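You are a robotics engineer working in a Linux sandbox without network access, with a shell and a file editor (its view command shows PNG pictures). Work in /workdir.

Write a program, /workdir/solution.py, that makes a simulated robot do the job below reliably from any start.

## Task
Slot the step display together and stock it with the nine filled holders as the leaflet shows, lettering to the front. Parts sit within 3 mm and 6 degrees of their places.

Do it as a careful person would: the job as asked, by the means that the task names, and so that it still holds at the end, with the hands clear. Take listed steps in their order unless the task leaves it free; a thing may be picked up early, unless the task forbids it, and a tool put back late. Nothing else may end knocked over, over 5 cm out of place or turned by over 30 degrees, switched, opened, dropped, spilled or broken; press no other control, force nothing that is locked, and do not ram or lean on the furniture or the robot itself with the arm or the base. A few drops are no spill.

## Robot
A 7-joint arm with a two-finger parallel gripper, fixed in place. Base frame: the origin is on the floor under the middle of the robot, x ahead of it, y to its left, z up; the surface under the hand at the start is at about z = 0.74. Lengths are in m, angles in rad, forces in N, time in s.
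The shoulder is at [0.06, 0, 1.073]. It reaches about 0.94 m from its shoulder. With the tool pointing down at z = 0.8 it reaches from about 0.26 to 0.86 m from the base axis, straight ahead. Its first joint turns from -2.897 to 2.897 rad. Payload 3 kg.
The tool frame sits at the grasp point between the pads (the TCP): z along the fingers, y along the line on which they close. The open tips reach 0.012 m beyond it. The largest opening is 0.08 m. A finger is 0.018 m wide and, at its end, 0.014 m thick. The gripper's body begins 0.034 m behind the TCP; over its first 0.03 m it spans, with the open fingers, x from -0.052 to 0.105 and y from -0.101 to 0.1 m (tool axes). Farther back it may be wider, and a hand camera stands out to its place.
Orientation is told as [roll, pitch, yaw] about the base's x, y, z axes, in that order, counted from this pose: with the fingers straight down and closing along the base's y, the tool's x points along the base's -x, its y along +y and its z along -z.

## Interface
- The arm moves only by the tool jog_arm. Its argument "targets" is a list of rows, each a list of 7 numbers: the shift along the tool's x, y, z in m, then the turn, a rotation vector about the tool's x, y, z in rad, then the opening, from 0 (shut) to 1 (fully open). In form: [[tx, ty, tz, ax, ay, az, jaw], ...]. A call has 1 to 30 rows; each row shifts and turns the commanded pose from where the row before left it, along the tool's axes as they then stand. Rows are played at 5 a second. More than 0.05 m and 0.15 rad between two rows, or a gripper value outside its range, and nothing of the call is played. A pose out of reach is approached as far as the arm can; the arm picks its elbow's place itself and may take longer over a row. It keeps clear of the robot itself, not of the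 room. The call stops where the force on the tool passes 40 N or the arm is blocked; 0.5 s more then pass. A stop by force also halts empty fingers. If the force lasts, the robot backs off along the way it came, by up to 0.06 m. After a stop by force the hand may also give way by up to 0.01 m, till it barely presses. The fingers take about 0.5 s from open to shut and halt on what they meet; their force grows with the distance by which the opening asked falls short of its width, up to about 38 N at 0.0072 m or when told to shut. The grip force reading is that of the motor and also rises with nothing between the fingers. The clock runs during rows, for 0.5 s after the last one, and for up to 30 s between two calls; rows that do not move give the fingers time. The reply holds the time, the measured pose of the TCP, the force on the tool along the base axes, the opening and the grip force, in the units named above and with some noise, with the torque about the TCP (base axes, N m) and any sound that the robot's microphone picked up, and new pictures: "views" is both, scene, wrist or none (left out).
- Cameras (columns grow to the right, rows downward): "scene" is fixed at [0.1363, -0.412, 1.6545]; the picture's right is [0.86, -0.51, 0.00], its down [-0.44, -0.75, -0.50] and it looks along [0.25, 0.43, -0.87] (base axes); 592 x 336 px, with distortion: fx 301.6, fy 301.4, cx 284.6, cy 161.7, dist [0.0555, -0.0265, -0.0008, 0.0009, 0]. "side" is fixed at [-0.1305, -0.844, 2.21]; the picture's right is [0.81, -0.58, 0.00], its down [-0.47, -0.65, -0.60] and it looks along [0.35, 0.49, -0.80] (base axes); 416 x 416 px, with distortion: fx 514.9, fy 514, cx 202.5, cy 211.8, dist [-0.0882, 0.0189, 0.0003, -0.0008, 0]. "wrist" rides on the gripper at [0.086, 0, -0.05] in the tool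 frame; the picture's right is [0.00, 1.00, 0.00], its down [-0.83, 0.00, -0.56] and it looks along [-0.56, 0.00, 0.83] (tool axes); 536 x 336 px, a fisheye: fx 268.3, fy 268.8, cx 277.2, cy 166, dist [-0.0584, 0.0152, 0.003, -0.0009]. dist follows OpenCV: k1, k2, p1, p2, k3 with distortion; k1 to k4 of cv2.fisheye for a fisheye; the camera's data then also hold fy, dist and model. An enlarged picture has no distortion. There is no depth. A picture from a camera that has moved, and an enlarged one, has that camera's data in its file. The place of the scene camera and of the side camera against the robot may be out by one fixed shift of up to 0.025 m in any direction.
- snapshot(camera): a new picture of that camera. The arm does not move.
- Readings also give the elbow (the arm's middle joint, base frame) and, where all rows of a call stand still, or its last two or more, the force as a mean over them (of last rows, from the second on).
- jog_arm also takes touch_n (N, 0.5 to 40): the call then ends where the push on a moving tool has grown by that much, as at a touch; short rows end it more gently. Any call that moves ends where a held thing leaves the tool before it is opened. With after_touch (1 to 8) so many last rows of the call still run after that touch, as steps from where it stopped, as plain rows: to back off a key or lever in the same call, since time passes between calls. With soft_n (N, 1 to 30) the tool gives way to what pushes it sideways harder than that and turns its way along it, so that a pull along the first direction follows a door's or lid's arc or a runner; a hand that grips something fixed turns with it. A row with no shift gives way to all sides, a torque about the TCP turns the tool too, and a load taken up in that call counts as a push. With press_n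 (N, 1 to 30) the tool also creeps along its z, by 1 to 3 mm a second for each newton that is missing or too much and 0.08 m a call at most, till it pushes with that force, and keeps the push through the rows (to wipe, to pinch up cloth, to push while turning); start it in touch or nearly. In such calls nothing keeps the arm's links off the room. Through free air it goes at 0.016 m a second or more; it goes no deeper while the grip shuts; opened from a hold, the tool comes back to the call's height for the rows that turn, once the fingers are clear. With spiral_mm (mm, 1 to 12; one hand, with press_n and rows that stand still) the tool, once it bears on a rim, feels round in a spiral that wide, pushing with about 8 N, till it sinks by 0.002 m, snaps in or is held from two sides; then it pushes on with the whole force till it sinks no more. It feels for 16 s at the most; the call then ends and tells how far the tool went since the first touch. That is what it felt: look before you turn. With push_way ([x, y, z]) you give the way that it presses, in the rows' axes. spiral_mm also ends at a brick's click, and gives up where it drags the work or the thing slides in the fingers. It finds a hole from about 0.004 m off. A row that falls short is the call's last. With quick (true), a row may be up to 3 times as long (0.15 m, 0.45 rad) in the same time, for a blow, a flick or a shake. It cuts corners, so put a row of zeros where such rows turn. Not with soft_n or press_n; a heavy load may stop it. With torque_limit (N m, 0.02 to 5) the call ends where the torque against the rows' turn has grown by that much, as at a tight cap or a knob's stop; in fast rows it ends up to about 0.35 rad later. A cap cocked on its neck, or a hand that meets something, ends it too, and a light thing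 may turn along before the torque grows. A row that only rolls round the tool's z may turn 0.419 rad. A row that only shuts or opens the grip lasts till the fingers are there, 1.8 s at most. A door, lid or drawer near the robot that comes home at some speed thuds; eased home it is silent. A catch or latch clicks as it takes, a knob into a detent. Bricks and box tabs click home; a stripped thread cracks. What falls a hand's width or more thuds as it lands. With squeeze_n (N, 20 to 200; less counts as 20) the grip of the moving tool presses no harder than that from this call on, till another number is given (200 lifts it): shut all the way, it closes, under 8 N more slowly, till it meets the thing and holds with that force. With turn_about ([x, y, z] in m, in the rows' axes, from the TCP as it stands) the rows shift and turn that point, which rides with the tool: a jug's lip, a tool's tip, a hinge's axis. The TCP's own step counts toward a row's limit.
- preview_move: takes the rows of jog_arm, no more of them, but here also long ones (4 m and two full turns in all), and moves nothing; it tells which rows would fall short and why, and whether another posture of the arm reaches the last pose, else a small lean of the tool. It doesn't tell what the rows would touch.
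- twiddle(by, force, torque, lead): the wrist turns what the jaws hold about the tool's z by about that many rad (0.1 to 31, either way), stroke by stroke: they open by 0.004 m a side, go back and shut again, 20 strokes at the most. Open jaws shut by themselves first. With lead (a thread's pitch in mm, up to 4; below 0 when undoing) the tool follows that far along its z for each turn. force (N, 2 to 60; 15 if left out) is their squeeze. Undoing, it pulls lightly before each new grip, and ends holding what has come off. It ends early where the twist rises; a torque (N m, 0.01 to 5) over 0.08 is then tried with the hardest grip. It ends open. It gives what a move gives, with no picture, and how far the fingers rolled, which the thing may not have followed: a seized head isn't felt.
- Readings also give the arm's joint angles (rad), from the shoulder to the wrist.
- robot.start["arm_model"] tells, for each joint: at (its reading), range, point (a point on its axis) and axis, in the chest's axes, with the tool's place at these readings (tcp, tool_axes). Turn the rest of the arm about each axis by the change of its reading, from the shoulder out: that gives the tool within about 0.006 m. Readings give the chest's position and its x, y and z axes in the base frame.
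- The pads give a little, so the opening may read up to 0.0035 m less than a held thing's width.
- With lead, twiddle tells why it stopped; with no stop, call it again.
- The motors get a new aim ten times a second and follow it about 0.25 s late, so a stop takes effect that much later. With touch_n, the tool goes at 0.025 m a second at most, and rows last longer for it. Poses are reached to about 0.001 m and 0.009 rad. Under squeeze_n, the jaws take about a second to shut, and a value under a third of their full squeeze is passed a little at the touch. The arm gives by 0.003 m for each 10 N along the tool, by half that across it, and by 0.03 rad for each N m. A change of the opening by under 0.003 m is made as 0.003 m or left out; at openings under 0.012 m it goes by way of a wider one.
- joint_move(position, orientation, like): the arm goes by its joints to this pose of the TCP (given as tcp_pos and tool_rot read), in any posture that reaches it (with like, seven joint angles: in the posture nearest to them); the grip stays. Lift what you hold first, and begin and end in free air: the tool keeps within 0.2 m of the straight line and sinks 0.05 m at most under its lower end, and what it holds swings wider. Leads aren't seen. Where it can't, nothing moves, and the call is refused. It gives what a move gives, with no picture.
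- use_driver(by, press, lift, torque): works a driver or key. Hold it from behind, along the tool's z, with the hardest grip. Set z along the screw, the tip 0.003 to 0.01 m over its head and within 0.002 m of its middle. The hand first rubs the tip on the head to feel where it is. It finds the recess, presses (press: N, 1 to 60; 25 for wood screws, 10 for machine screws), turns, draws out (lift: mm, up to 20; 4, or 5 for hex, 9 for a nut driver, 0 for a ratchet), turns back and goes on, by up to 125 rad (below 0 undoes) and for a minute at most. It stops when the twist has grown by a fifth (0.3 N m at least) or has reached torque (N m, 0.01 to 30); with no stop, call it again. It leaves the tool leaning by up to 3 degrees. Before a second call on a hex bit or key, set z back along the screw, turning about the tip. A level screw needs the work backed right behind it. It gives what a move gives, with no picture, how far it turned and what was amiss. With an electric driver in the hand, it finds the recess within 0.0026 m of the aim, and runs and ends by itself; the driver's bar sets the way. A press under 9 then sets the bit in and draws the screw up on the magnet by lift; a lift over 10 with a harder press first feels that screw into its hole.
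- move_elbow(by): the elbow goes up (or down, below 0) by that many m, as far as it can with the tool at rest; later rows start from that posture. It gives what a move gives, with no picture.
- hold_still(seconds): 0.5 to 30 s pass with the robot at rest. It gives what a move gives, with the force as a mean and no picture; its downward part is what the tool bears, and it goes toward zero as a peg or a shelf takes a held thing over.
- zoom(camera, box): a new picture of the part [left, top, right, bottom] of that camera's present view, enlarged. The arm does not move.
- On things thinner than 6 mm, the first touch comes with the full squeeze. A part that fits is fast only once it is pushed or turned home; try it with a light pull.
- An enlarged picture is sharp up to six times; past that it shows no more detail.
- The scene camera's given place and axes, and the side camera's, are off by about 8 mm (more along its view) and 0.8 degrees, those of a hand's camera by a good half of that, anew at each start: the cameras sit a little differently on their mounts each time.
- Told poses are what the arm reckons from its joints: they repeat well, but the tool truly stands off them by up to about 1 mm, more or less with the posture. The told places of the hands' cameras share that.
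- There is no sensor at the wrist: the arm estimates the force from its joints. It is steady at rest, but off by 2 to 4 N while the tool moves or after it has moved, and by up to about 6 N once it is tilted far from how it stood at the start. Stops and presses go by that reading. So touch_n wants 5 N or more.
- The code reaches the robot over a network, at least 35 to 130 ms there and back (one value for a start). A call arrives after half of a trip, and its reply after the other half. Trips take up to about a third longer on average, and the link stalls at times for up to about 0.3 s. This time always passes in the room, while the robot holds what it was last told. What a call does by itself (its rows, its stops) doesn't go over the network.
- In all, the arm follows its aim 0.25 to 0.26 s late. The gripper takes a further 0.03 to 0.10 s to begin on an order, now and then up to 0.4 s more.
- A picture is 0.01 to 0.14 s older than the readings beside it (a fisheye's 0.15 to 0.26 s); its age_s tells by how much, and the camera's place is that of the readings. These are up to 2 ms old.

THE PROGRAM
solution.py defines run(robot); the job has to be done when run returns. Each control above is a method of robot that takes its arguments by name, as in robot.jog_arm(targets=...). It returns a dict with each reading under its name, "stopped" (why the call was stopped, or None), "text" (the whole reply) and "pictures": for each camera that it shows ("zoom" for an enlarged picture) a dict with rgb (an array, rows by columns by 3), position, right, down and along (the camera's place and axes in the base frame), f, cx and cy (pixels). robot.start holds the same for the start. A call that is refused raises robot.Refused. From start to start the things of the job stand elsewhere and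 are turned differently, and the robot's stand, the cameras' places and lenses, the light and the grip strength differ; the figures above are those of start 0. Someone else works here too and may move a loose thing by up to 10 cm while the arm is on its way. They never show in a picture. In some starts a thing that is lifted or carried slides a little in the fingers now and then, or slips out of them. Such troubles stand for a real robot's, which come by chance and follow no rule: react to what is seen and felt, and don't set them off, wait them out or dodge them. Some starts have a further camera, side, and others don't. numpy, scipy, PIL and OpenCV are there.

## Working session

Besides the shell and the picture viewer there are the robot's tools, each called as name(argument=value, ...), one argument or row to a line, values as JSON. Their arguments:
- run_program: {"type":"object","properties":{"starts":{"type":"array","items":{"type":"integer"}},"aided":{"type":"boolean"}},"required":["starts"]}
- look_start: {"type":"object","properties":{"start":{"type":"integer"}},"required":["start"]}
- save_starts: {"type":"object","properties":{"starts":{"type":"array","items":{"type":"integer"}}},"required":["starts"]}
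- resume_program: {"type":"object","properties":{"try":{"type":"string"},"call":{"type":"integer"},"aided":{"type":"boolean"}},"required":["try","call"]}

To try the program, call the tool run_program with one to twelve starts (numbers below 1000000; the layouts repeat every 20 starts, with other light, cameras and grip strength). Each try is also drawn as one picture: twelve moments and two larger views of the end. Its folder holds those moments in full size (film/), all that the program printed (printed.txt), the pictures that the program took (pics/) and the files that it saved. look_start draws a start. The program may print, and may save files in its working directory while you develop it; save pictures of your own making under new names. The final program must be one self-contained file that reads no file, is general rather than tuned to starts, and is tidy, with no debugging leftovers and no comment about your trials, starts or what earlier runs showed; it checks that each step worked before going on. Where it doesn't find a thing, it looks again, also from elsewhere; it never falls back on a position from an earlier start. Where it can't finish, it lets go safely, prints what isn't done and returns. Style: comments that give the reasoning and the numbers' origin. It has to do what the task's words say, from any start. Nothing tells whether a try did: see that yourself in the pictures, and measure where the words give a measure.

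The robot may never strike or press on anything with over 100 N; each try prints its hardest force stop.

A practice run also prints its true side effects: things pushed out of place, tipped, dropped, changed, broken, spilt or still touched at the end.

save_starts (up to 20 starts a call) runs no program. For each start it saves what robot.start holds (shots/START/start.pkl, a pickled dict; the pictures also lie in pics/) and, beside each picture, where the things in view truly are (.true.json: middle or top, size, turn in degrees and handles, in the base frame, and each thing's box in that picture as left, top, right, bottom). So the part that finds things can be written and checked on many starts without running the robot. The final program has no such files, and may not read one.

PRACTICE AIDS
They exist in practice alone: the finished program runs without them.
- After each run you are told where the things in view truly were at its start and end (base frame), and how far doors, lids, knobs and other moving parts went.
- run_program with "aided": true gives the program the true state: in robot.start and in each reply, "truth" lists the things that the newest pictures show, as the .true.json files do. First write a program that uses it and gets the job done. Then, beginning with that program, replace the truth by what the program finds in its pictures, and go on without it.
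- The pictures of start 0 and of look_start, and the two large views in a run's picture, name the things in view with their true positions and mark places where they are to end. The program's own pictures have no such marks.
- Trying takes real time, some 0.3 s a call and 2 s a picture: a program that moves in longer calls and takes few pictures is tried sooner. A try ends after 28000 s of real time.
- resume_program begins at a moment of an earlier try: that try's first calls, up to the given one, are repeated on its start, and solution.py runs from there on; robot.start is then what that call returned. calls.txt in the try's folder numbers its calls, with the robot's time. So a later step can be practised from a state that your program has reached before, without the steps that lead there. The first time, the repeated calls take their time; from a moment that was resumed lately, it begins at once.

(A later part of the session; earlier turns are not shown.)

```bash
cd /workdir && cat src/a_basics.py src/b_shapes.py
```

```text
"""Slot the step display together and stock it, as its leaflet shows."""
import copy
import functools
import itertools

import cv2
import numpy as np
from scipy.ndimage import gaussian_filter1d, maximum_filter
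from scipy.optimize import least_squares
from scipy.sparse import csr_matrix
from scipy.sparse.csgraph import dijkstra
from scipy.spatial.transform import Rotation

# ------------------------------------------------------------------ poses
# Lengths are in mm and angles in rad; a pose is a 4 x 4 matrix.


def pose(shift=(0, 0, 0), turn=(0, 0, 0)):
    result = np.eye(4)
    result[:3, :3] = Rotation.from_rotvec(turn).as_matrix()
    result[:3, 3] = shift
    return result


def inverse(frame):
    return np.linalg.inv(frame)


def transform(frame, points):
    return np.asarray(points, float) @ frame[:3, :3].T + frame[:3, 3]


def difference(first, second):
    """Shift and turn that lead from first to second, in the axes of first."""
    step = inverse(first) @ second
    return np.r_[step[:3, 3], Rotation.from_matrix(step[:3, :3]).as_rotvec()]


def nudged(frame, step):
    return frame @ pose(step[:3], step[3:])


def raised(frame, height):
    return pose((0, 0, height)) @ frame


def at_height(frame, z):
    return raised(frame, z - frame[2, 3])


def heading(frame):
    return np.arctan2(-frame[0, 1], frame[1, 1])


def norm(vector):
    return np.linalg.norm(vector, axis=-1)


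FINGERS_DOWN = np.diag([-1.0, 1.0, -1.0, 1.0])


def tool_pose(position, yaw, pitch=0.0, roll=0.0):
    """At yaw 0 the camera is on the -x side; a positive pitch lifts it."""
    turn = Rotation.from_euler("xyz", [roll, pitch, yaw]).as_rotvec()
    return pose(position, turn) @ FINGERS_DOWN


# ------------------------------------------------------------------- parts
# The kit's sizes, measured in calibrated pictures. In each part's own frame
# z is up and x points to the back of the finished display.

MAT_Z = 746.0           # the table at about 740 plus the mat; the base refines it
MAT_SIZE = (330.0, 790.0)
BASE_THICKNESS = 12.0
PANEL_Y = 93.0          # slots, rail notches and shelf slots, from the middle
STEP_X = (-56.0, 0.0, 56.0)
STEP_Z = (30.0, 58.0, 86.0)
NOTCH_X = -19.0         # a rail's notch, from the middle of its step
POCKET_Y = (-58.0, 0.0, 58.0)
POCKET_DEPTH = 4.5
SHELF_THICKNESS = 9.0
HEADER_X = 16.0         # the plane of a holder's header card
HOLDER_BODY, HOLDER_HEIGHT = 74.0, 116.0
CHAMFER = 0.9
RACK_HEIGHT = 8.0


def box(x, y, z):
    return np.array([sorted(x), sorted(y), sorted(z)], float).T


def corners_of(block):
    return np.array(list(itertools.product(*block.T)))


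def around(middle, width):
    return middle - width / 2, middle + width / 2


def carve(blocks, holes):
    """The boxes that are left of the blocks once the holes are cut."""
    for hole in holes:
        pieces = []
        for block in blocks:
            if (hole[0] >= block[1]).any() or (hole[1] <= block[0]).any():
                pieces.append(block)
                continue
            rest = block.copy()
            for axis, side in itertools.product(range(3), range(2)):
                if rest[0, axis] < hole[side, axis] < rest[1, axis]:
                    pieces.append(rest.copy())
                    pieces[-1][1 - side, axis] = rest[side, axis] = hole[side, axis]
        blocks = pieces
    return blocks


def box_edges(block, spacing):
    """Points along each edge of a box, clear of its corners, and their axis."""
    for axis in range(3):
        length = block[1, axis] - block[0, axis]
        if length < 3:
            continue
        others = [other for other in range(3) if other != axis]
        along = np.linspace(block[0, axis] + 1.4, block[1, axis] - 1.4,
                            max(int(length / spacing), 3))
        for corner in set(itertools.product(*block[:, others].T)):
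            points = np.empty((len(along), 3))
            points[:, axis], points[:, others] = along, corner
            yield points, axis


def outline(boxes):
    """Points about 6 apart on the edges of boxes, for tests of clearance."""
    edges = [points for block in boxes for points, _ in box_edges(block, 6.0) if len(points) > 3]
    return np.vstack([*map(corners_of, boxes), *edges])


def inside(points, boxes, margin=0.0):
    points = points[..., None, :]
    return ((points > boxes[:, 0] - margin) & (points < boxes[:, 1] + margin)).all(axis=-1).any(axis=-1)


class Shape:
    """A solid made of boxes, with points on the edges that a camera can see.

    outward points diagonally out of the solid at each such edge. A print is
    a flat box whose outline shows. chamfered(points, axis) picks the edges
    that show as two lines.
    """

    def __init__(self, name, boxes, symmetric, prints=(), chamfered=None, spacing=3.0):
        self.name, self.boxes, self.symmetric = name, np.array(boxes), symmetric
        self.corners = corners_of(np.array([self.boxes[:, 0].min(axis=0), self.boxes[:, 1].max(axis=0)]))
        self.middle, self.outline = self.corners.mean(axis=0), outline(self.boxes)
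        found = []
        for points, axis in (edge for block in boxes for edge in box_edges(block, spacing)):
            diagonals = np.insert([[1, 1], [1, -1], [-1, 1], [-1, -1]], axis, 0, axis=1)
            filled = inside(points[:, None] + 0.02 * diagonals, self.boxes)
            # An inner corner belongs to two boxes, so each gives half of its points.
            hollow = points[filled.sum(axis=1) == 3][::2]
            found.append((hollow, axis, 0 * hollow))
            convex = filled.sum(axis=1) == 1
            points, outward = points[convex], -diagonals[filled[convex].argmax(axis=1)]
            if len(points) and chamfered and chamfered(points[0], axis):
                found += [(points - CHAMFER * outward * side, axis, outward)
                          for side in np.delete(np.eye(3), axis, axis=0)]
            else:
                found.append((points, axis, outward))
        found += [(points, axis, 0 * points)
                  for block in prints for points, axis in box_edges(block, spacing)]
        self.points = np.vstack([points for points, _, _ in found])
        self.tangents = np.vstack([0 * points + np.eye(3)[axis] for points, axis, _ in found])
        self.outward = np.vstack([outward for _, _, outward in found])


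def joined(placed):
    """One shape from several, each given with its offset."""
    whole = copy.copy(placed[0][0])
    for name, share in (("boxes", 1), ("points", 1), ("corners", 1), ("tangents", 0), ("outward", 0)):
        setattr(whole, name, np.concatenate([getattr(shape, name) + share * offset for shape, offset in placed]))
    return whole


def end_slots(length, z):
    return [box(around(0, length), around(y, 6.7), z) for y in (-PANEL_Y, PANEL_Y)]


def panel_shape():
    ply = around(0, 6)
    steps = list(zip(STEP_X, STEP_Z))
    blocks = [box(around(x, 56), ply, (0, z)) for x, z in steps]
    notches = [box(around(x + NOTCH_X, 4.7), ply, (z - 13, z)) for x, z in steps]
    tabs = [box(around(x, 20), ply, (z, z + 8.5)) for x, z in steps]
    tabs.append(box(around(0, 140), ply, (-8, 0)))
    # Tabs and notches have lead-ins; the steps' own corners are square.
    return Shape("side panel", carve(blocks, notches) + tabs, False, spacing=2.0,
                 chamfered=lambda point, axis: axis == 1 and abs(point[0]) not in (28, 84))


def holder_shape():
    width = around(0, 51)
    sleeve = carve([box((-16.5, 16.5), width, (0, HOLDER_BODY))],
                   [box((-15.5, 15.5), width, (0.8, HOLDER_BODY - 0.8))])
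    header = box(around(HEADER_X, 1), width, (HOLDER_BODY, 100))
    shape = Shape("holder", sleeve + [header], False, prints=HOLDER_PRINTS, spacing=2.0)
    # The header ends in a scalloped crown: it hides things but has no straight edge.
    straight = shape.points[:, 2] != 100
    for name in ("points", "tangents", "outward"):
        setattr(shape, name, getattr(shape, name)[straight])
    crown = [box(around(HEADER_X, 1), around(0, span), (100, top))
             for span, top in ((46, 105), (33, 111), (13, HOLDER_HEIGHT))]
    shape.boxes = np.vstack([shape.boxes, crown, [box((-12, 12), (-21, 21), (1, 73))]])  # the bottle
    shape.corners[shape.corners[:, 2] > 0, 2] = HOLDER_HEIGHT
    shape.middle, shape.outline = shape.corners.mean(axis=0), outline(shape.boxes)
    return shape


# The coloured fields on a holder's top, front and header.
HOLDER_PRINTS = [box((-12.1, 12.1), (-22, 22), (74.1, 74.1)),
                 box((-16.55, -16.55), (-22, 22), (3, 71)),
                 box((15.45, 15.45), (-22, 22), (74.1, 105.4))]
HOLDER_BACK = [box((16.55, 16.55), (-24, 24), z) for z in ((0, HOLDER_BODY), (HOLDER_BODY, 100))]
RAIL_FACES = [box((-1.5, 1.5), (-90, 90), (0.1, 0.1))] + [box((x, x), (-90, 90), (-26, 0)) for x in (-2.1, 2.1)]
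# Origins: the middle of the top face, but a panel's shoulder and a holder's foot.
BASE = Shape("base", carve([box((-92, 92), (-112, 112), (-BASE_THICKNESS, 0))],
                           end_slots(140.7, (-9, 0))), True)
RAIL = Shape("rail", carve([box((-2, 2), (-104, 104), (-26, 0))], end_slots(4, (-26, -13))), True,
             chamfered=lambda point, axis: axis == 0 and abs(point[1]) < 104)
SHELF = Shape("shelf", carve([box((-27, 27), (-106, 106), (-SHELF_THICKNESS, 0))],
                             end_slots(20.7, (-SHELF_THICKNESS, 0))
                             + [box((-17.5, 17.5), around(y, 53), (-POCKET_DEPTH, 0))
                                for y in POCKET_Y]), True)
PANEL, HOLDER = panel_shape(), holder_shape()
# Panels and rails come standing between small blocks, shelves lying on battens.
RACKS = {PANEL: Shape("panel rack", [box(around(x, 16), around(y, 6), (0, RACK_HEIGHT))
                                     for x in (-52, 52) for y in (-6.3, 6.3)], True),
         RAIL: Shape("rail rack", [box(around(x, 6), around(y, 16), (0, RACK_HEIGHT))
                                   for x in (-5.3, 5.3) for y in (-52, 52)], True),
         SHELF: Shape("battens", [box((-18, 18), around(y, 8), (0, RACK_HEIGHT)) for y in (-29, 29)], True)}
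# In the mat's frame: the leaflet leans back by 30 degrees somewhere behind the mat.
LEAFLET = Shape("leaflet", [box((178 + z / 2, 400), (-280, 280), (z, z + 20)) for z in range(0, 260, 20)], False)


class Part:
    def __init__(self, shape, where, support=0.0):
        self.shape, self.pose, self.support = shape, where, support
        self.colour = None
        self.seat = None    # its place in the base's frame, once it sits there

    @property
    def corners(self):
        return transform(self.pose, self.shape.corners)

    @property
    def middle(self):
        return self.corners.mean(axis=0)

    @property
    def tilt(self):
        return np.arccos(np.clip(self.pose[2, 2], -1, 1))


class Relief:
    """How high the parts, widened by a margin, reach over each spot of the table."""

    CELL, HALF = 2.0, 600

    def __init__(self, parts, floor, margin=0.0):
        heights = np.full((2 * self.HALF, 2 * self.HALF), floor, np.float32)
        blocks = [transform(part.pose, corners_of(block)) for part in parts for block in part.shape.boxes]
        for corners in sorted(blocks, key=lambda corners: corners[:, 2].max()):
            cv2.fillConvexPoly(heights, cv2.convexHull(self.cells(corners)), corners[:, 2].max())
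        width = 2 * round(margin / self.CELL) + 1
        self.heights = cv2.dilate(heights, cv2.getStructuringElement(cv2.MORPH_ELLIPSE, (width, width)))

    def cells(self, points):
        return np.clip(points[..., :2] / self.CELL + self.HALF + 0.5, 0, 2 * self.HALF - 1).astype(np.int32)

    def gaps(self, points):
        """How far each point is above it."""
        cells = self.cells(points)
        return points[..., 2] - self.heights[cells[..., 1], cells[..., 0]]


# In the tool frame: the hand camera with its stalk, and the arm's last two links.
BEHIND_LENS = [box((-52, 105), (-25, 25), (-110, -34)), box((-60, 60), (-60, 60), (-220, -100)),
               box((-80, 80), (-80, 80), (-280, -150))]


def hand_boxes(gap):
    """Finger tips, finger roots and palm in the tool frame."""
    half = gap / 2
    fingers = [block for side in (-1, 1) for block in (
        box((-9, 9), (side * half, side * (half + 14)), (-9, 12)),
        box((-10, 10), (side * (half + 6), side * (half + 21)), (-20, -6)),
        box((-11, 11), (side * (half + 10), side * (half + 28)), (-34, -20)))]
    return np.array(fingers + [box((-22, 22), (-101, 101), (-100, -34))])
```

run_program(
  starts=[1,2,4,7,10,13],
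  aided=true,
)

```text
start 1: the program ran to its end; ended at 505 s after 219 calls; force stops 1, the hardest at 40 N; side effects: none; picture: runs/021_start1/film.png
truly, at the start (base frame, m): stepped side panel middle [0.234, 0.794, 0.797], turned -135.0 degrees; stepped side panel middle [0.266, 0.826, 0.797], turned -135.0 degrees; name board middle [0.253, 0.443, 0.759], turned -45.0 degrees; pocket shelf middle [0.069, 0.638, 0.758], turned -45.0 degrees; filled gift holder middle [0.534, 0.353, 0.804], turned -47.0 degrees; filled gift holder middle [0.405, 0.354, 0.804], turned 123.0 degrees; filled gift holder middle [0.663, 0.366, 0.804], turned -33.0 degrees; notched rail middle [0.279, 0.468, 0.759], turned -45.0 degrees; pocket shelf middle [0.126, 0.694, 0.758], turned -45.0 degrees; filled gift holder middle [0.497, 0.235, 0.804], turned -108.0 degrees; filled gift holder middle [0.54, 0.476, 0.804], turned -165.0 degrees; filled gift holder middle [0.474, 0.297, 0.804], turned 35.0 degrees; notched rail middle [0.304, 0.494, 0.759], turned -45.0 degrees; pocket shelf middle [0.182, 0.751, 0.758], turned -45.0 degrees; filled gift holder middle [0.592, 0.295, 0.804], turned -55.0 degrees; filled gift holder middle [0.605, 0.424, 0.804], turned -48.0 degrees
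truly, at the end (base frame, m): stepped side panel middle [0.234, 0.794, 0.797], turned -135.0 degrees; stepped side panel middle [0.266, 0.826, 0.797], turned -135.0 degrees; name board middle [0.25, 0.446, 0.759], turned -45.0 degrees; pocket shelf middle [0.069, 0.638, 0.758], turned -45.0 degrees; filled gift holder middle [0.534, 0.353, 0.804], turned -47.0 degrees; filled gift holder middle [0.405, 0.354, 0.804], turned 123.0 degrees; filled gift holder middle [0.663, 0.366, 0.804], turned -33.0 degrees; notched rail middle [0.378, 0.561, 0.764], turned -26.0 degrees; pocket shelf middle [0.126, 0.694, 0.758], turned -45.0 degrees; filled gift holder middle [0.497, 0.235, 0.804], turned -108.0 degrees; filled gift holder middle [0.375, 0.611, 0.779], turned 32.0 degrees; filled gift holder middle [0.474, 0.297, 0.804], turned 35.0 degrees; notched rail middle [0.377, 0.565, 0.76], turned -53.0 degrees; pocket shelf middle [0.182, 0.751, 0.758], turned -45.0 degrees; filled gift holder middle [0.592, 0.295, 0.804], turned -55.0 degrees; filled gift holder middle [0.605, 0.424, 0.804], turned -48.0 degrees
seated 0

start 2: the program ran to its end; ended at 1102 s after 469 calls; force stops 1, the hardest at 40 N; side effects: none; picture: runs/021_start2/film.png
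truly, at the start (base frame, m): stepped side panel middle [0.234, 0.653, 0.797], turned -135.0 degrees; stepped side panel middle [0.266, 0.684, 0.797], turned -135.0 degrees; name board middle [0.253, 0.301, 0.759], turned -45.0 degrees; pocket shelf middle [0.069, 0.496, 0.758], turned -45.0 degrees; filled gift holder middle [0.534, 0.212, 0.804], turned -47.0 degrees; filled gift holder middle [0.405, 0.199, 0.804], turned -40.0 degrees; filled gift holder middle [0.663, 0.224, 0.804], turned -33.0 degrees; notched rail middle [0.279, 0.327, 0.759], turned -45.0 degrees; pocket shelf middle [0.126, 0.553, 0.758], turned -45.0 degrees; filled gift holder middle [0.521, 0.083, 0.804], turned -51.0 degrees; filled gift holder middle [0.547, 0.34, 0.804], turned -44.0 degrees; filled gift holder middle [0.463, 0.141, 0.804], turned -37.0 degrees; notched rail middle [0.304, 0.352, 0.759], turned -45.0 degrees; pocket shelf middle [0.182, 0.61, 0.758], turned -45.0 degrees; filled gift holder middle [0.582, 0.156, 0.804], turned -112.0 degrees; filled gift holder middle [0.605, 0.307, 0.804], turned 135.0 degrees
truly, at the end (base frame, m): stepped side panel middle [0.234, 0.653, 0.797], turned -135.0 degrees; stepped side panel middle [0.266, 0.685, 0.797], turned -135.0 degrees; name board middle [0.245, 0.309, 0.759], turned -45.0 degrees; pocket shelf middle [0.069, 0.496, 0.758], turned -45.0 degrees; filled gift holder middle [0.534, 0.212, 0.804], turned -47.0 degrees; filled gift holder middle [0.405, 0.199, 0.804], turned -40.0 degrees; filled gift holder middle [0.663, 0.224, 0.804], turned -33.0 degrees; notched rail middle [0.349, 0.36, 0.762], turned -14.0 degrees; pocket shelf middle [0.126, 0.553, 0.758], turned -45.0 degrees; filled gift holder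 middle [0.521, 0.083, 0.804], turned -51.0 degrees; filled gift holder middle [0.311, 0.371, 0.779], turned 132.0 degrees; filled gift holder middle [0.463, 0.141, 0.804], turned -37.0 degrees; notched rail middle [0.348, 0.404, 0.76], turned -46.0 degrees; pocket shelf middle [0.182, 0.61, 0.758], turned -45.0 degrees; filled gift holder middle [0.582, 0.156, 0.804], turned -112.0 degrees; filled gift holder middle [0.605, 0.307, 0.804], turned 135.0 degrees
seated 0

start 4: the program ran to its end; ended at 730 s after 301 calls; force stops 1, the hardest at 40 N; side effects: none; picture: runs/021_start4/film.png
truly, at the start (base frame, m): stepped side panel middle [0.269, 0.759, 0.797], turned -135.0 degrees; stepped side panel middle [0.301, 0.791, 0.797], turned -135.0 degrees; name board middle [0.288, 0.407, 0.759], turned -45.0 degrees; pocket shelf middle [0.105, 0.602, 0.758], turned -45.0 degrees; filled gift holder middle [0.569, 0.318, 0.804], turned -47.0 degrees; filled gift holder middle [0.441, 0.305, 0.804], turned -40.0 degrees; filled gift holder middle [0.698, 0.33, 0.804], turned -33.0 degrees; notched rail middle [0.314, 0.433, 0.759], turned -45.0 degrees; pocket shelf middle [0.161, 0.659, 0.758], turned -45.0 degrees; filled gift holder middle [0.561, 0.207, 0.804], turned 34.0 degrees; filled gift holder middle [0.582, 0.446, 0.804], turned -44.0 degrees; filled gift holder middle [0.499, 0.247, 0.804], turned -37.0 degrees; notched rail middle [0.339, 0.458, 0.759], turned -45.0 degrees; pocket shelf middle [0.218, 0.716, 0.758], turned -45.0 degrees; filled gift holder middle [0.627, 0.26, 0.804], turned -55.0 degrees; filled gift holder middle [0.64, 0.388, 0.804], turned -48.0 degrees
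truly, at the end (base frame, m): stepped side panel middle [0.269, 0.759, 0.797], turned -135.0 degrees; stepped side panel middle [0.301, 0.791, 0.797], turned -135.0 degrees; name board middle [0.287, 0.408, 0.759], turned -45.0 degrees; pocket shelf middle [0.105, 0.602, 0.758], turned -45.0 degrees; filled gift holder middle [0.569, 0.318, 0.804], turned -47.0 degrees; filled gift holder middle [0.441, 0.305, 0.804], turned -40.0 degrees; filled gift holder middle [0.698, 0.33, 0.804], turned -33.0 degrees; notched rail middle [0.404, 0.48, 0.762], turned -62.0 degrees; pocket shelf middle [0.161, 0.659, 0.758], turned -45.0 degrees; filled gift holder middle [0.561, 0.207, 0.804], turned 34.0 degrees; filled gift holder middle [0.406, 0.573, 0.787], turned 54.0 degrees; filled gift holder middle [0.499, 0.247, 0.804], turned -37.0 degrees; notched rail middle [0.423, 0.55, 0.76], turned -18.0 degrees; pocket shelf middle [0.218, 0.716, 0.758], turned -45.0 degrees; filled gift holder middle [0.627, 0.26, 0.804], turned -55.0 degrees; filled gift holder middle [0.64, 0.388, 0.804], turned -48.0 degrees
seated 0

start 7: the program ran to its end; ended at 364 s after 154 calls; force stops 1, the hardest at 40 N; side effects: none; picture: runs/021_start7/film.png
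truly, at the start (base frame, m): stepped side panel middle [0.163, 0.723, 0.797], turned -135.0 degrees; stepped side panel middle [0.195, 0.755, 0.797], turned -135.0 degrees; name board middle [0.182, 0.372, 0.759], turned -45.0 degrees; pocket shelf middle [-0.001, 0.567, 0.758], turned -45.0 degrees; filled gift holder middle [0.477, 0.295, 0.804], turned 38.0 degrees; filled gift holder middle [0.335, 0.27, 0.804], turned -40.0 degrees; filled gift holder middle [0.609, 0.295, 0.804], turned -77.0 degrees; notched rail middle [0.208, 0.397, 0.759], turned -45.0 degrees; pocket shelf middle [0.055, 0.624, 0.758], turned -45.0 degrees; filled gift holder middle [0.435, 0.143, 0.804], turned 157.0 degrees; filled gift holder middle [0.476, 0.411, 0.804], turned -44.0 degrees; filled gift holder middle [0.393, 0.212, 0.804], turned -37.0 degrees; notched rail middle [0.233, 0.423, 0.759], turned -45.0 degrees; pocket shelf middle [0.112, 0.68, 0.758], turned -45.0 degrees; filled gift holder middle [0.521, 0.224, 0.804], turned -55.0 degrees; filled gift holder middle [0.534, 0.353, 0.804], turned -48.0 degrees
truly, at the end (base frame, m): stepped side panel middle [0.163, 0.723, 0.797], turned -135.0 degrees; stepped side panel middle [0.195, 0.755, 0.797], turned -135.0 degrees; name board middle [0.177, 0.378, 0.759], turned -45.0 degrees; pocket shelf middle [-0.001, 0.567, 0.758], turned -45.0 degrees; filled gift holder middle [0.477, 0.295, 0.804], turned 38.0 degrees; filled gift holder middle [0.335, 0.27, 0.804], turned -40.0 degrees; filled gift holder middle [0.609, 0.295, 0.804], turned -77.0 degrees; notched rail middle [0.208, 0.397, 0.759], turned -45.0 degrees; pocket shelf middle [0.055, 0.624, 0.758], turned -45.0 degrees; filled gift holder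 middle [0.435, 0.143, 0.804], turned 157.0 degrees; filled gift holder middle [0.286, 0.475, 0.776], turned -36.0 degrees; filled gift holder middle [0.393, 0.212, 0.804], turned -37.0 degrees; notched rail middle [0.32, 0.506, 0.76], turned -62.0 degrees; pocket shelf middle [0.112, 0.68, 0.758], turned -45.0 degrees; filled gift holder middle [0.521, 0.224, 0.804], turned -55.0 degrees; filled gift holder middle [0.534, 0.353, 0.804], turned -48.0 degrees
Traceback (most recent call last):
  File "solution.py", line 1960, in run
    try: _run(_Robot(robot))
         ~~~~^^^^^^^^^^^^^^^
  File "solution.py", line 2008, in _run
    try: job.work()
         ~~~~~~~~^^
  File "solution.py", line 2033, in _work
    part, grasp = min(cands, key=lambda c: norm(c[0].middle - self.base.middle))
                  ~~~^^^^^^^^^^^^^^^^^^^^^^^^^^^^^^^^^^^^^^^^^^^^^^^^^^^^^^^^^^^
ValueError: min() iterable argument is empty

start 10: the program ran to its end; ended at 473 s after 205 calls; force stops 1, the hardest at 40 N; side effects: none; picture: runs/021_start10/film.png
truly, at the start (base frame, m): stepped side panel middle [0.234, 0.723, 0.797], turned -135.0 degrees; stepped side panel middle [0.266, 0.755, 0.797], turned -135.0 degrees; name board middle [0.253, 0.372, 0.759], turned -45.0 degrees; pocket shelf middle [0.069, 0.567, 0.758], turned -45.0 degrees; filled gift holder middle [0.539, 0.302, 0.804], turned 140.0 degrees; filled gift holder middle [0.413, 0.284, 0.804], turned -44.0 degrees; filled gift holder middle [0.663, 0.295, 0.804], turned -33.0 degrees; notched rail middle [0.279, 0.397, 0.759], turned -45.0 degrees; pocket shelf middle [0.126, 0.624, 0.758], turned -45.0 degrees; filled gift holder middle [0.515, 0.163, 0.804], turned 116.0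 degrees; filled gift holder middle [0.547, 0.411, 0.804], turned -44.0 degrees; filled gift holder middle [0.463, 0.212, 0.804], turned -37.0 degrees; notched rail middle [0.304, 0.423, 0.759], turned -45.0 degrees; pocket shelf middle [0.182, 0.68, 0.758], turned -45.0 degrees; filled gift holder middle [0.592, 0.224, 0.804], turned -55.0 degrees; filled gift holder middle [0.605, 0.353, 0.804], turned -48.0 degrees
truly, at the end (base frame, m): stepped side panel middle [0.234, 0.723, 0.797], turned -135.0 degrees; stepped side panel middle [0.266, 0.755, 0.797], turned -135.0 degrees; name board middle [0.253, 0.372, 0.759], turned -45.0 degrees; pocket shelf middle [0.069, 0.567, 0.758], turned -45.0 degrees; filled gift holder middle [0.539, 0.302, 0.804], turned 140.0 degrees; filled gift holder middle [0.413, 0.284, 0.804], turned -44.0 degrees; filled gift holder middle [0.663, 0.295, 0.804], turned -33.0 degrees; notched rail middle [0.375, 0.49, 0.797], turned -36.0 degrees; pocket shelf middle [0.126, 0.624, 0.758], turned -45.0 degrees; filled gift holder middle [0.515, 0.163, 0.804], turned 116.0 degrees; filled gift holder middle [0.348, 0.506, 0.779], turned -97.0 degrees; filled gift holder middle [0.463, 0.212, 0.804], turned -37.0 degrees; notched rail middle [0.388, 0.508, 0.76], turned -41.0 degrees; pocket shelf middle [0.182, 0.68, 0.758], turned -45.0 degrees; filled gift holder middle [0.592, 0.224, 0.804], turned -55.0 degrees; filled gift holder middle [0.605, 0.353, 0.804], turned -48.0 degrees
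seated 0

start 13: the program ran to its end; ended at 605 s after 260 calls; force stops 1, the hardest at 40 N; side effects: none; picture: runs/021_start13/film.png
truly, at the start (base frame, m): stepped side panel middle [0.163, 0.653, 0.797], turned -135.0 degrees; stepped side panel middle [0.195, 0.684, 0.797], turned -135.0 degrees; name board middle [0.182, 0.301, 0.759], turned -45.0 degrees; pocket shelf middle [-0.001, 0.496, 0.758], turned -45.0 degrees; filled gift holder middle [0.461, 0.19, 0.804], turned 66.0 degrees; filled gift holder middle [0.335, 0.199, 0.804], turned -40.0 degrees; filled gift holder middle [0.588, 0.208, 0.804], turned -163.0 degrees; notched rail middle [0.208, 0.327, 0.759], turned -45.0 degrees; pocket shelf middle [0.055, 0.553, 0.758], turned -45.0 degrees; filled gift holder middle [0.451, 0.083, 0.804], turned -51.0 degrees; filled gift holder middle [0.494, 0.337, 0.804], turned -137.0 degrees; filled gift holder middle [0.393, 0.141, 0.804], turned -37.0 degrees; notched rail middle [0.233, 0.352, 0.759], turned -45.0 degrees; pocket shelf middle [0.112, 0.61, 0.758], turned -45.0 degrees; filled gift holder middle [0.521, 0.154, 0.804], turned -55.0 degrees; filled gift holder middle [0.534, 0.282, 0.804], turned -48.0 degrees
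truly, at the end (base frame, m): stepped side panel middle [0.163, 0.653, 0.797], turned -135.0 degrees; stepped side panel middle [0.195, 0.684, 0.797], turned -135.0 degrees; name board middle [0.182, 0.301, 0.759], turned -45.0 degrees; pocket shelf middle [-0.001, 0.496, 0.758], turned -45.0 degrees; filled gift holder middle [0.461, 0.19, 0.804], turned 66.0 degrees; filled gift holder middle [0.335, 0.199, 0.804], turned -40.0 degrees; filled gift holder middle [0.588, 0.208, 0.804], turned -163.0 degrees; notched rail middle [0.311, 0.429, 0.764], turned -59.0 degrees; pocket shelf middle [0.055, 0.553, 0.758], turned -45.0 degrees; filled gift holder middle [0.451, 0.083, 0.804], turned -51.0 degrees; filled gift holder middle [0.494, 0.337, 0.804], turned -137.0 degrees; filled gift holder middle [0.393, 0.141, 0.804], turned -37.0 degrees; notched rail middle [0.324, 0.439, 0.76], turned -56.0 degrees; pocket shelf middle [0.112, 0.61, 0.758], turned -45.0 degrees; filled gift holder middle [0.521, 0.154, 0.804], turned -55.0 degrees; filled gift holder middle [0.534, 0.282, 0.804], turned -48.0 degrees
seated 0
```

```bash
cd /workdir && cat src/c_camera.py src/d_vision.py src/dd_fallen.py
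```

```text
# ---------------------------------------------------------------- pictures


class Picture:
    """A picture with its lens. error is the camera's true pose in its told one."""

    def __init__(self, shot, error, tool=None, gap=0.0):
        self.rgb = np.ascontiguousarray(shot["rgb"])
        self.told = np.eye(4)
        axes = np.array([shot["right"], shot["down"], shot["along"]]).T
        self.told[:3, :3] = Rotation.from_matrix(axes).as_matrix()
        self.told[:3, 3] = 1000 * np.array(shot["position"])
        self.focal = np.array([shot["f"], shot.get("fy", shot["f"])])
        self.middle = np.array([shot["cx"], shot["cy"]])
        self.model, self.dist = shot.get("model"), shot.get("dist")
        self.error, self.tool, self.gap = error, tool, gap

    @property
    def pose(self):
        return self.told @ self.error

    @property
    def edge_noise(self):
        """The slope (levels per px) that grain alone rarely reaches."""
        green = self.rgb[::4, :, 1].astype(float)
        return 1.0 + 0.9 * np.minimum(abs(green[:, 2:] - green[:, :-2]), 6).mean()

    def project(self, points, camera=None):
        local = transform(inverse(self.pose if camera is None else camera), points)
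        flat = local[..., :2] / np.maximum(local[..., 2:], 1.0)
        if self.model == "fisheye":
            radius = np.maximum(norm(flat), 1e-9)[..., None]
            angle = np.arctan(radius)
            flat = flat / radius * angle * np.polyval([*self.dist[::-1], 1], angle ** 2)
        elif self.model:
            # The polynomial only holds inside the field of view.
            square = np.minimum(norm(flat) ** 2, 1.5)[..., None]
            flat = flat * (1 + self.dist[0] * square + self.dist[1] * square ** 2)
        return flat * self.focal + self.middle

    def contains(self, pixels, margin=3):
        size = np.array(self.rgb.shape[1::-1])
        return ((pixels >= margin) & (pixels <= size - 1 - margin)).all(axis=-1)

    def colours(self, pixels):
        """Interpolated colours at a table (rows x columns x 2) of pixels."""
        return cv2.remap(self.rgb.astype(np.float32), pixels.astype(np.float32), None,
                         cv2.INTER_LINEAR, borderMode=cv2.BORDER_REPLICATE)


# ------------------------------------------------------------------ vision


def hidden(eye, points, frame, boxes):
    """Which points one of the boxes, given in that frame, hides from the eye."""
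    back = inverse(frame)
    eye = transform(back, eye)
    rays = transform(back, points) - eye
    rays = np.where(abs(rays) < 1e-9, 1e-9, rays)[:, None]
    first, second = (boxes[:, 0] + 0.01 - eye) / rays, (boxes[:, 1] - 0.01 - eye) / rays
    enter, leave = np.minimum(first, second).max(axis=2), np.maximum(first, second).min(axis=2)
    return ((enter < leave) & (enter < 1) & (leave > 0)).any(axis=1)


def visible(picture, points, part, others):
    """Which points of a part show. What hides them is taken a little larger."""
    seen = picture.contains(picture.project(points))
    solids = [(other.pose, other.shape.boxes + [[-0.6], [0.6]]) for other in others if other is not part]
    for frame, boxes in [(part.pose, part.shape.boxes), (picture.tool, hand_boxes(picture.gap)), *solids]:
        seen[seen] = ~hidden(picture.pose[:3, 3], points[seen], frame, boxes)
    return seen


def visible_edges(picture, part, others):
    """A part's edge points in view, their normals in the picture, and px per mm."""
    points = transform(part.pose, part.shape.points)
    # An edge seen only along a grazed face blurs into the one before it.
    to_eye = transform(inverse(part.pose), picture.pose[:3, 3]) - part.shape.points
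    grazed = (to_eye * part.shape.outward).max(axis=1) < 0.07 * norm(to_eye) ** 2 / picture.focal[0]
    seen = visible(picture, points, part, others) & ~(grazed & part.shape.outward.any(axis=1))
    ahead = transform(part.pose, part.shape.points + 0.5 * part.shape.tangents)
    points, along = points[seen], picture.project(ahead[seen]) - picture.project(points[seen])
    scale = picture.focal[0] / transform(inverse(picture.pose), points)[:, 2]
    side_on = norm(along) > 0.12 * scale
    normals = along[:, ::-1] * (-1, 1) / np.maximum(norm(along), 1e-9)[:, None]
    return points[side_on], normals[side_on], scale[side_on]


def slopes(image):
    return [cv2.Sobel(image, cv2.CV_32F, *order, scale=1 / 8) for order in ((1, 0), (0, 1))]


def edge_field(picture, cell):
    """Edge directions as doubled angles, of length 1 where clear, cell px to a cell."""
    image = cv2.GaussianBlur(picture.rgb.astype(np.float32), None, max(0.35 * cell, 0.8))
    dx, dy = slopes(np.log(image + 25))
    strength = (dx ** 2 + dy ** 2).sum(axis=2, keepdims=True)
    field = np.dstack([(dx ** 2 - dy ** 2).sum(axis=2), 2 * (dx * dy).sum(axis=2)])
    field /= strength + 12 * np.median(strength) + 1e-7
    return cv2.GaussianBlur(field, None, 0.4 * cell)


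def likely_poses(part, pictures, others, pivot, span, count=3):
    """The best poses on a grid of shifts and turns (up to span) about the pivot."""
    radius = norm(part.corners - pivot[:3, 3]).max() * 0.7
    reach = np.array(span) * ([1] * 3 + [radius] * 3)
    # About 5000 poses, but no finer than the refinement's own reach.
    step = max((np.prod(2 * reach[reach > 0]) / 5000) ** (1 / (reach > 0).sum()), 0.8)
    axes = [np.linspace(-end, end, 2 * int(np.ceil(mm / step)) + 1) for end, mm in zip(span, reach)]
    grid = np.stack(np.meshgrid(*axes, indexing="ij"), axis=-1)
    steps = grid.reshape(-1, 6)
    turns = Rotation.from_rotvec(steps[:, 3:]).as_matrix().transpose(0, 2, 1)
    score = np.zeros(len(steps))
    for picture in pictures:
        points, normals, scale = visible_edges(picture, part, others)
        if len(points) < 8:
            continue
        thin = len(points) // 200 + 1
        moved = transform(inverse(pivot), points[::thin]) @ turns + steps[:, None, :3]
        pixels = picture.project(moved, inverse(pivot) @ picture.pose).astype(np.float32)
        field = cv2.remap(edge_field(picture, step * np.median(scale)), pixels, None, cv2.INTER_LINEAR)
        nx, ny = normals[::thin].T
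        score += thin * (field[..., 0] @ (nx ** 2 - ny ** 2) + field[..., 1] @ (2 * nx * ny))
    table = score.reshape(grid.shape[:-1]).squeeze()
    peaks = np.flatnonzero((table == maximum_filter(table, 3)) & (table > 0))
    return [nudged(pivot, steps[index]) @ inverse(pivot) @ part.pose
            for index in peaks[np.argsort(-score[peaks])[:count]]]


def edge_crossings(picture, pixels, normals, reach):
    """Where edges cross the normals (px, to a fraction), and their strength over noise."""
    offsets = np.arange(-np.ceil(reach) - 3, np.ceil(reach) + 3.1, 0.5)
    line = pixels[:, None] + offsets[:, None] * normals[:, None]
    along = normals[:, None, ::-1] * (-1, 1)
    profile = np.mean([picture.colours(line + shift * along) for shift in (-2, -1, 0, 1, 2)], axis=0)
    # In gamma-coded levels, blur makes bright things look wider than they are.
    slope = 2 * norm(gaussian_filter1d(profile ** 1.5, 1.5, axis=1, order=1))
    gain = 1.5 * np.sqrt(gaussian_filter1d(profile.mean(axis=2), 1.5, axis=1)[:, 1:-1] + 1)
    before, here, after = slope[:, :-2], slope[:, 1:-1], slope[:, 2:]
    peak = (here > before) & (here >= after)
    fraction = 0.25 * (before - after) / np.minimum(before - 2 * here + after, -1e-6)
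    return offsets[1:-1] + fraction * peak, peak * here / gain / picture.edge_noise


def refine(part, pictures, others, pivot, expected, spread):
    """Fit a part's pose to the edges in the pictures.

    spread tells how far it may well be from the expected pose, along and
    about the pivot's axes. Each model point is drawn to the edges near it,
    within a window that narrows; support is the share that ends on one.
    """
    probes = [pose(shift) for shift in 0.05 * np.eye(3)]
    probes += [pose(turn=turn) for turn in 0.0005 * np.eye(3)]
    sizes = np.repeat([0.05, 0.0005], 3)
    prior = np.diag(1 / np.square(spread))
    for windows in ((1.0, 0.7, 0.5, 0.4), (0.4, 0.3, 0.2, 0.2, 0.2)):
        so_far = difference(pivot, part.pose @ inverse(expected) @ pivot)
        views = []
        for picture in pictures:
            points, normals, scale = visible_edges(picture, part, others)
            if len(points) < 4:
                continue
            pixels = picture.project(points)
            moves = [picture.project(transform(pivot @ probe @ inverse(pivot), points)) - pixels
                     for probe in probes]
            jacobian = (np.array(moves) * normals).sum(axis=2).T / sizes
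            reach = min(3 * windows[0] * scale.max(), 40)
            views.append((jacobian, scale, *edge_crossings(picture, pixels, normals, reach)))
        step, part.support = np.zeros(6), 0.0
        if not views:
            return part
        for window in windows:
            matrix, vector, shares = prior.copy(), -prior @ so_far, []
            for jacobian, scale, offsets, strength in views:
                width = np.hypot(window * scale, 0.55)
                near = np.exp(-0.5 * ((offsets - (jacobian @ step)[:, None]) / width[:, None]) ** 2)
                pull = near * strength ** 2 + 1e-12
                target = (pull * offsets).sum(axis=1) / pull.sum(axis=1)
                shares.append((near * strength ** 4 / (1 + strength ** 4)).max(axis=1))
                # Neighbouring points share their errors, so each counts for little.
                weight = shares[-1] / (2 * width) ** 2
                matrix += jacobian.T * weight @ jacobian
                vector += jacobian.T * weight @ target
            step = np.linalg.solve(matrix, vector)
        part.pose = nudged(pivot, step) @ inverse(pivot) @ part.pose
        shares = np.concatenate(shares)
        part.support = shares.sum() / (len(shares) + 10)
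    return part


def best(fits):
    return max(fits, key=lambda fit: fit.support)


def locate(part, pictures, others, span, spread, pivot=None):
    """A copy of the part where the pictures show it, near where it is thought to be."""
    pivot = pose(part.middle, (0, 0, heading(part.pose))) if pivot is None else pivot
    others = [other for other in others if other is not part]
    fits = [refine(Part(part.shape, start), pictures, others, pivot, part.pose, spread)
            for start in [part.pose, *likely_poses(part, pictures, others, pivot, span)]]
    return max(fits, key=lambda fit: fit.support + 0.03 * (fit is fits[0]))


class Plan:
    """Views from above of a rectangle on the table, made from several pictures."""

    def __init__(self, pictures, frame, size, cell):
        self.pictures, self.frame, self.cell = pictures, at_height(frame, 0), cell
        self.x, self.y = (np.arange(-side / 2, side / 2, cell) for side in size)
        self.rises = {}

    def layers(self, z):
        """Each picture laid on the plane at height z, and where it covers that."""
        grid = np.stack(np.meshgrid(self.x, self.y, [z]), axis=-1)[:, :, 0]
        points = transform(self.frame, grid)
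        for picture in self.pictures:
            pixels = picture.project(points)
            yield picture.colours(pixels), picture.contains(pixels)

    def rise(self, z):
        """The way in which red rises: top faces are redder than sides and mat.

        Edges that do lie at this height fall together in all pictures.
        """
        if z not in self.rises:
            total, views = 0.0, 0.5
            for colours, covered in self.layers(z):
                red = cv2.GaussianBlur(np.log(colours[..., 0] + 20), None, 0.6)
                slope = np.array(slopes(red))
                total = total + covered * slope / np.sqrt((slope ** 2).sum(axis=0) + 0.06 ** 2)
                views = views + covered
            self.rises[z] = np.pad(total / views, ((0, 0), (90, 90), (90, 90))).astype(np.float32)
        return self.rises[z]

    def matches(self, shape, resting):
        """Poses where the shape's top edges fit, lying as in resting; best first."""
        points, outward = transform(resting, shape.points), shape.outward @ resting[:3, :3].T
        clear = ~hidden(np.array([0, 0, 1e6]), points + (0, 0, 0.1) - 0.1 * outward * (1, 1, 0),
                        resting, shape.boxes)
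        top = np.flatnonzero((outward[:, 2] > 0.5) & clear)
        top = top[::len(top) // 120 + 1]
        period = np.pi if shape.symmetric and resting[2, 2] ** 2 > 0.5 else 2 * np.pi
        rows, columns, found = len(self.y), len(self.x), []
        for yaw in np.arange(0, period, 1.3 * self.cell / norm(points[top, :2]).max()):
            turn, score = pose(turn=(0, 0, yaw)), np.zeros((rows, columns), np.float32)
            for (x, y, z), out in zip(transform(turn, points[top]), transform(turn, outward[top])):
                row, column = 90 + round(y / self.cell), 90 + round(x / self.cell)
                window = self.rise(round(z))[:, row:row + rows, column:column + columns]
                for axis in range(2):
                    cv2.scaleAdd(window[axis], -out[axis] / len(top), score, score)
            peaks = np.argwhere((score == cv2.dilate(score, np.ones((7, 7)))) & (score > 0.15))
            found += [Part(shape, self.frame @ pose((self.x[c], self.y[r], 0)) @ turn @ resting, score[r, c])
                      for r, c in peaks[np.argsort(-score[tuple(peaks.T)])[:40]]]
        return sorted(found, key=lambda match: -match.support)


def distinct(matches, distance):
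    """Those matches that differ by more than the distance from all before them."""
    earlier = []
    for match in matches:
        corners = match.corners
        if all(norm(corners - other).max() > distance for other in earlier):
            earlier.append(corners)
            yield match


def overlapping(first, second, margin=-1.0):
    """Whether two parts' footprints come within the margin of each other."""
    (middle, sides, angle), other = (cv2.minAreaRect(part.corners[:, :2].astype(np.float32))
                                     for part in (first, second))
    grown = (middle, tuple(side + 2 * margin for side in sides), angle)
    return cv2.rotatedRectangleIntersection(grown, other)[0] != cv2.INTERSECT_NONE


def tints(part, patches, pictures, others):
    """Log red/green and blue/green on flat boxes of a part, wherever they are in view."""
    spots = np.vstack([list(itertools.product(*(np.unique(np.linspace(*ends, 7)[1:-1]) for ends in patch.T)))
                       for patch in patches])
    points = transform(part.pose, spots)
    colours = [picture.colours(picture.project(points)[None])[0][visible(picture, points, part, others)]
               for picture in pictures]
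    logs = np.log(np.vstack(colours) + 8)
    return logs[:, [0, 2]] - logs[:, [1]]


# Tints of the card and its three prints, averaged over lights and cameras.
WHITE = np.array([0.0, -0.04])
INKS = {"yellow": np.array([0.08, -0.47]), "blue": np.array([-0.14, 0.09]), "pink": np.array([0.21, -0.01])}


def read_holder(holder, pictures, others):
    """A holder's colour, and how well (-1 to 1) a printed front and a white back fit."""
    printed = tints(holder, HOLDER_PRINTS, pictures, others) - WHITE
    inks = {name: ink - WHITE for name, ink in INKS.items()}
    colour = max(inks, key=lambda name: (np.maximum(printed @ inks[name] / norm(inks[name]), 0) ** 2).sum())
    front, back = (np.clip((tints(holder, patches, pictures, others) - WHITE) @ inks[colour]
                           / norm(inks[colour]) ** 2, 0, 1) * 2 - 1
                   for patches in (HOLDER_PRINTS[1:], HOLDER_BACK))
    return colour, (front.sum() - back.sum()) / (len(front) + len(back) + 10)


def standing(shape, floor):
    return pose((0, 0, floor - shape.corners[:, 2].min()))


def calibrate(base, pictures, error):
    """Find the hand camera's true mount and the base's pose from views all round it.

    The base is fitted in each view alone; then one mount and one level base
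    are sought that put its corners where those fits saw them.
    """
    fits = [locate(base, [picture], [], (16, 16, 14, 0, 0, 0.03), (20, 20, 20, 0.03, 0.03, 0.05))
            for picture in pictures]
    fits = [locate(fit, [picture], [], (3, 3, 6, 0, 0, 0), (20, 20, 20, 0.03, 0.03, 0.05))
            for fit, picture in zip(fits, pictures)]
    top = BASE.corners[BASE.corners[:, 2] == 0]
    seen = [(picture, picture.project(transform(fit.pose, top)))
            for fit, picture in zip(fits, pictures) if fit.support > 0.45]
    if len(seen) < 4:
        return False

    def misses(values):
        corners = transform(base.pose @ pose(values[6:9], (0, 0, values[9])), top)
        return np.ravel([picture.project(corners, nudged(picture.told, values[:6])) - pixels
                         for picture, pixels in seen])

    found = least_squares(misses, np.zeros(10), loss="soft_l1", f_scale=0.5, x_scale="jac")
    error[:] = nudged(np.eye(4), found.x[:6])
    base.pose = base.pose @ pose(found.x[6:9], (0, 0, found.x[9]))
    note("calib", [f.support for f in fits], found.x[:6] * [1, 1, 1, 1e3, 1e3, 1e3], np.median(abs(found.fun)), abs(found.fun).max())  #D
    return np.median(abs(found.fun)) < 0.6


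def find_mat(pictures):
    """The frame of the teal cutting mat (x away from the robot), or None."""
    plan = Plan(pictures, np.eye(4), (2200, 2200), 8.0)
    teal = False
    for colours, covered in plan.layers(MAT_Z):
        red, green, blue = np.moveaxis(colours + 4, -1, 0)
        teal = teal | covered & (green > 1.22 * red) & (blue > 1.18 * red) & (blue < 1.35 * green)
    teal = cv2.morphologyEx(teal.astype(np.uint8), cv2.MORPH_OPEN, np.ones((2, 2)))
    # The parts on it cut the mat into strips.
    count, labels = cv2.connectedComponents(cv2.dilate(teal, np.ones((15, 15))))
    areas = np.bincount(labels[teal > 0], minlength=count)
    if areas.max() * plan.cell ** 2 < 0.08 * np.prod(MAT_SIZE):
        return None
    rows, columns = np.nonzero((labels == areas.argmax()) & (teal > 0))
    middle, sides, degrees = cv2.minAreaRect(np.c_[plan.x[columns], plan.y[rows]].astype(np.float32))
    yaw = np.radians(degrees + 90 * (sides[0] > sides[1]))
    yaw += np.pi * (np.cos(yaw - np.arctan2(middle[1], middle[0])) < 0)
    note("mat", sorted(sides), areas.max() * plan.cell ** 2 / np.prod(MAT_SIZE))  #D
    return pose((*middle, MAT_Z), (0, 0, yaw))


# ------------------------------------------------------------ fallen parts

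FACES = Rotation.create_group("O")      # the 24 ways in which a box can lie


def clues(picture, parts, mat):
    """What the known parts, the base first, don't explain in an enlarged picture.

    The first two layers are the edge field. The third is 1 where something
    covers mat or base, 0 on known parts and -1 everywhere else.
    """
    inner = corners_of(box(*(around(0, side - 20) for side in MAT_SIZE), (0, 0)))
    solids = [(transform(part.pose, corners_of(block + [[-0.5], [0.5]])), 3 - (part.shape is BASE))
              for part in parts for block in part.shape.boxes]
    grounds = np.zeros(picture.rgb.shape[:2], np.uint8)
    for corners, ground in [(transform(mat, inner), 1), *solids]:
        cv2.fillConvexPoly(grounds, cv2.convexHull(np.clip(picture.project(corners), -3e4, 3e4).astype(np.int32)), ground)
    logs = np.log(cv2.medianBlur(picture.rgb, 5).astype(np.float32) + 8)
    tint, covered = logs[..., [0, 2]] - logs[..., [1]], np.zeros(grounds.shape, np.float32)
    for area in filter(np.any, (grounds == 1, grounds == 2)):
        covered[area] = np.clip(norm(tint[area] - np.median(tint[area], axis=0)) / 0.06 - 2, -1, 1)
    fresh = (cv2.dilate(covered, np.ones((5, 5))) > -0.5).astype(np.uint8)
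    for part in parts:
        points, normals, scale = visible_edges(picture, part, parts)
        pixels, along = picture.project(points), 2 * scale[:, None] * normals[:, ::-1] * (-1, 1)
        cv2.polylines(fresh, np.stack([pixels - along, pixels + along], axis=1).round().astype(np.int32), False, 0, 3)
    covered[grounds == 0] = -1
    return np.dstack([edge_field(picture, 1.0) * fresh[..., None], covered])


def find_fallen(lost, pictures, parts, mat, near, radius):
    """The likeliest fits, any way up, of a lost part that lies within the radius of a point.

    Random poses that rest on the known parts climb towards the clues, which
    are blurred less from round to round; the best few are fitted in full.
    """
    random = np.random.default_rng(0)
    shape, middle = lost.shape, lost.shape.middle
    chosen = random.permutation(np.flatnonzero(shape.outward.any(axis=1)))[:90]
    points, tangents, outward = shape.points[chosen] - middle, shape.tangents[chosen], shape.outward[chosen]
    bulk = random.uniform(shape.corners[0], shape.corners[-1], (200, 3))
    bulk = bulk[inside(bulk, shape.boxes)][:24] - middle
    # mm that the part's ends move for a radian about each of its axes.
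    levers = np.sqrt((shape.corners[0] - middle) ** 2 @ (1 - np.eye(3)))
    layers = [clues(picture, parts, mat) for picture in pictures]

    def scores(turns, places, blur, count):
        lowest = (turns.as_matrix()[:, 2] @ points.T).min(axis=1) + places[:, 2]
        total = 0.1 * np.minimum(lowest - mat[2, 3] + blur, 0)      # nothing sinks into the mat
        for picture, layer in zip(pictures, layers):
            sigma = blur * picture.focal[0] / norm(near - picture.pose[:3, 3])
            # Blur spreads a line; gain and widening keep its peak.
            edges = sigma * cv2.GaussianBlur(layer[..., :2], None, sigma)
            edges /= np.maximum(norm(edges), 1)[..., None]
            covered = cv2.GaussianBlur(maximum_filter(layer[..., 2], 2 * int(0.7 * sigma) + 1), None, sigma)
            for rows in np.array_split(np.arange(len(places)), len(places) // 2000 + 1):
                axes = (turns[rows].inv().as_matrix() @ picture.pose[:3, :3]).astype(np.float32)
                origin = transform(inverse(picture.pose), places[rows, None]).astype(np.float32)

                def pixels(local):
                    seen = local.astype(np.float32) @ axes + origin
                    return (seen[..., :2] / seen[..., 2:] * picture.focal + picture.middle).astype(np.float32)

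                at = pixels(points[:count])
                dx, dy = np.moveaxis(pixels(points[:count] + tangents[:count]) - at, -1, 0)
                field = cv2.remap(edges.astype(np.float32), at, None, cv2.INTER_LINEAR)
                agreement = (field[..., 0] * (dy ** 2 - dx ** 2) - field[..., 1] * 2 * dx * dy) / (dx ** 2 + dy ** 2 + 0.01)
                facing = (origin @ axes.transpose(0, 2, 1) * outward[:count] < 0).any(axis=2)
                cover = cv2.remap(covered, pixels(bulk), None, cv2.INTER_LINEAR)
                total[rows] += (agreement * facing).mean(axis=1) + 0.3 * cover.mean(axis=1)
        return total / len(pictures)

    count = 120000
    leans = random.normal(0, 0.45, (count, 3)) * (1, 1, 0) * random.uniform(0, 1, (count, 1)) ** 2
    # Half of the poses are square to how the part was last seen, and half are close by.
    yaws = (heading(lost.pose) + random.normal(0, random.choice([0.08, 3], (count, 1)))) * (0, 0, 1)
    turns = Rotation.from_rotvec(yaws) * Rotation.from_rotvec(leans) * FACES[random.integers(24, size=count)]
    places = near + random.normal(0, radius, (count, 3)) * random.choice([0.15, 0.5], (count, 1))
    relief = Relief(parts, mat[2, 3])
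    places[:, 2] -= relief.gaps(0.95 * points[:40] @ turns.inv().as_matrix() + places[:, None]).min(axis=1)
    score = scores(turns, places, 8.0, 40)
    for blur, keep in ((8, 1500), (6, 1000), (5, 700), (4, 500), (3, 300), (2.5, 200), (2, 150), (1.5, 100), (1, 100), (1, 100)):
        parents = np.repeat(np.argsort(-score)[:keep], 40)
        steps = random.normal(0, blur, (len(parents), 6)) * random.choice([0, 0, 1, 1, 2.5], (len(parents), 6))
        steps[::40] = 0
        places = places[parents] + turns[parents].apply(steps[:, :3])
        turns = turns[parents] * Rotation.from_rotvec(steps[:, 3:] / levers)
        score = scores(turns, places, blur, 50 if blur > 3 else 90)
        fittest = score.reshape(keep, 40).argmax(axis=1) + 40 * np.arange(keep)
        turns, places, score = turns[fittest], places[fittest], score[fittest]

    def fit(start):
        part = locate(Part(shape, start), pictures, parts, (3, 3, 3, 0, 0, 0), (5, 5, 5, *(5 / levers)),
                      start @ pose(middle))
        # The table's edge looks much like a rail, but it lies lower than the mat's 6.
        part.support -= 0.03 * max(mat[2, 3] - 7 - transform(part.pose, shape.outline)[:, 2].min(), 0)
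        return part

    rough = (Part(shape, pose(places[index], turns[index].as_rotvec()) @ pose(-middle), score[index])
             for index in np.argsort(-score))
    rough = list(itertools.islice(distinct(rough, 8), 10))
    fits = [fit(part.pose) for part in [lost, *rough]]
    note("  fallen", [p.support for p in rough], [p.support for p in fits])  #D
    found = best(fits)
    # A thin part's fit easily takes one of its edges for the next.
    for step in random.normal(0, 1.5, (12, 6)) * (1, 1, 1, *(levers < 60)):
        found = best([found, fit(found.pose @ pose(middle + step[:3], step[3:] / levers) @ pose(-middle))])
    # The outline is much the same when the part is turned over.
    return [found] + [fit(found.pose @ pose(middle, np.pi * axis) @ pose(-middle)) for axis in np.eye(3)]
```

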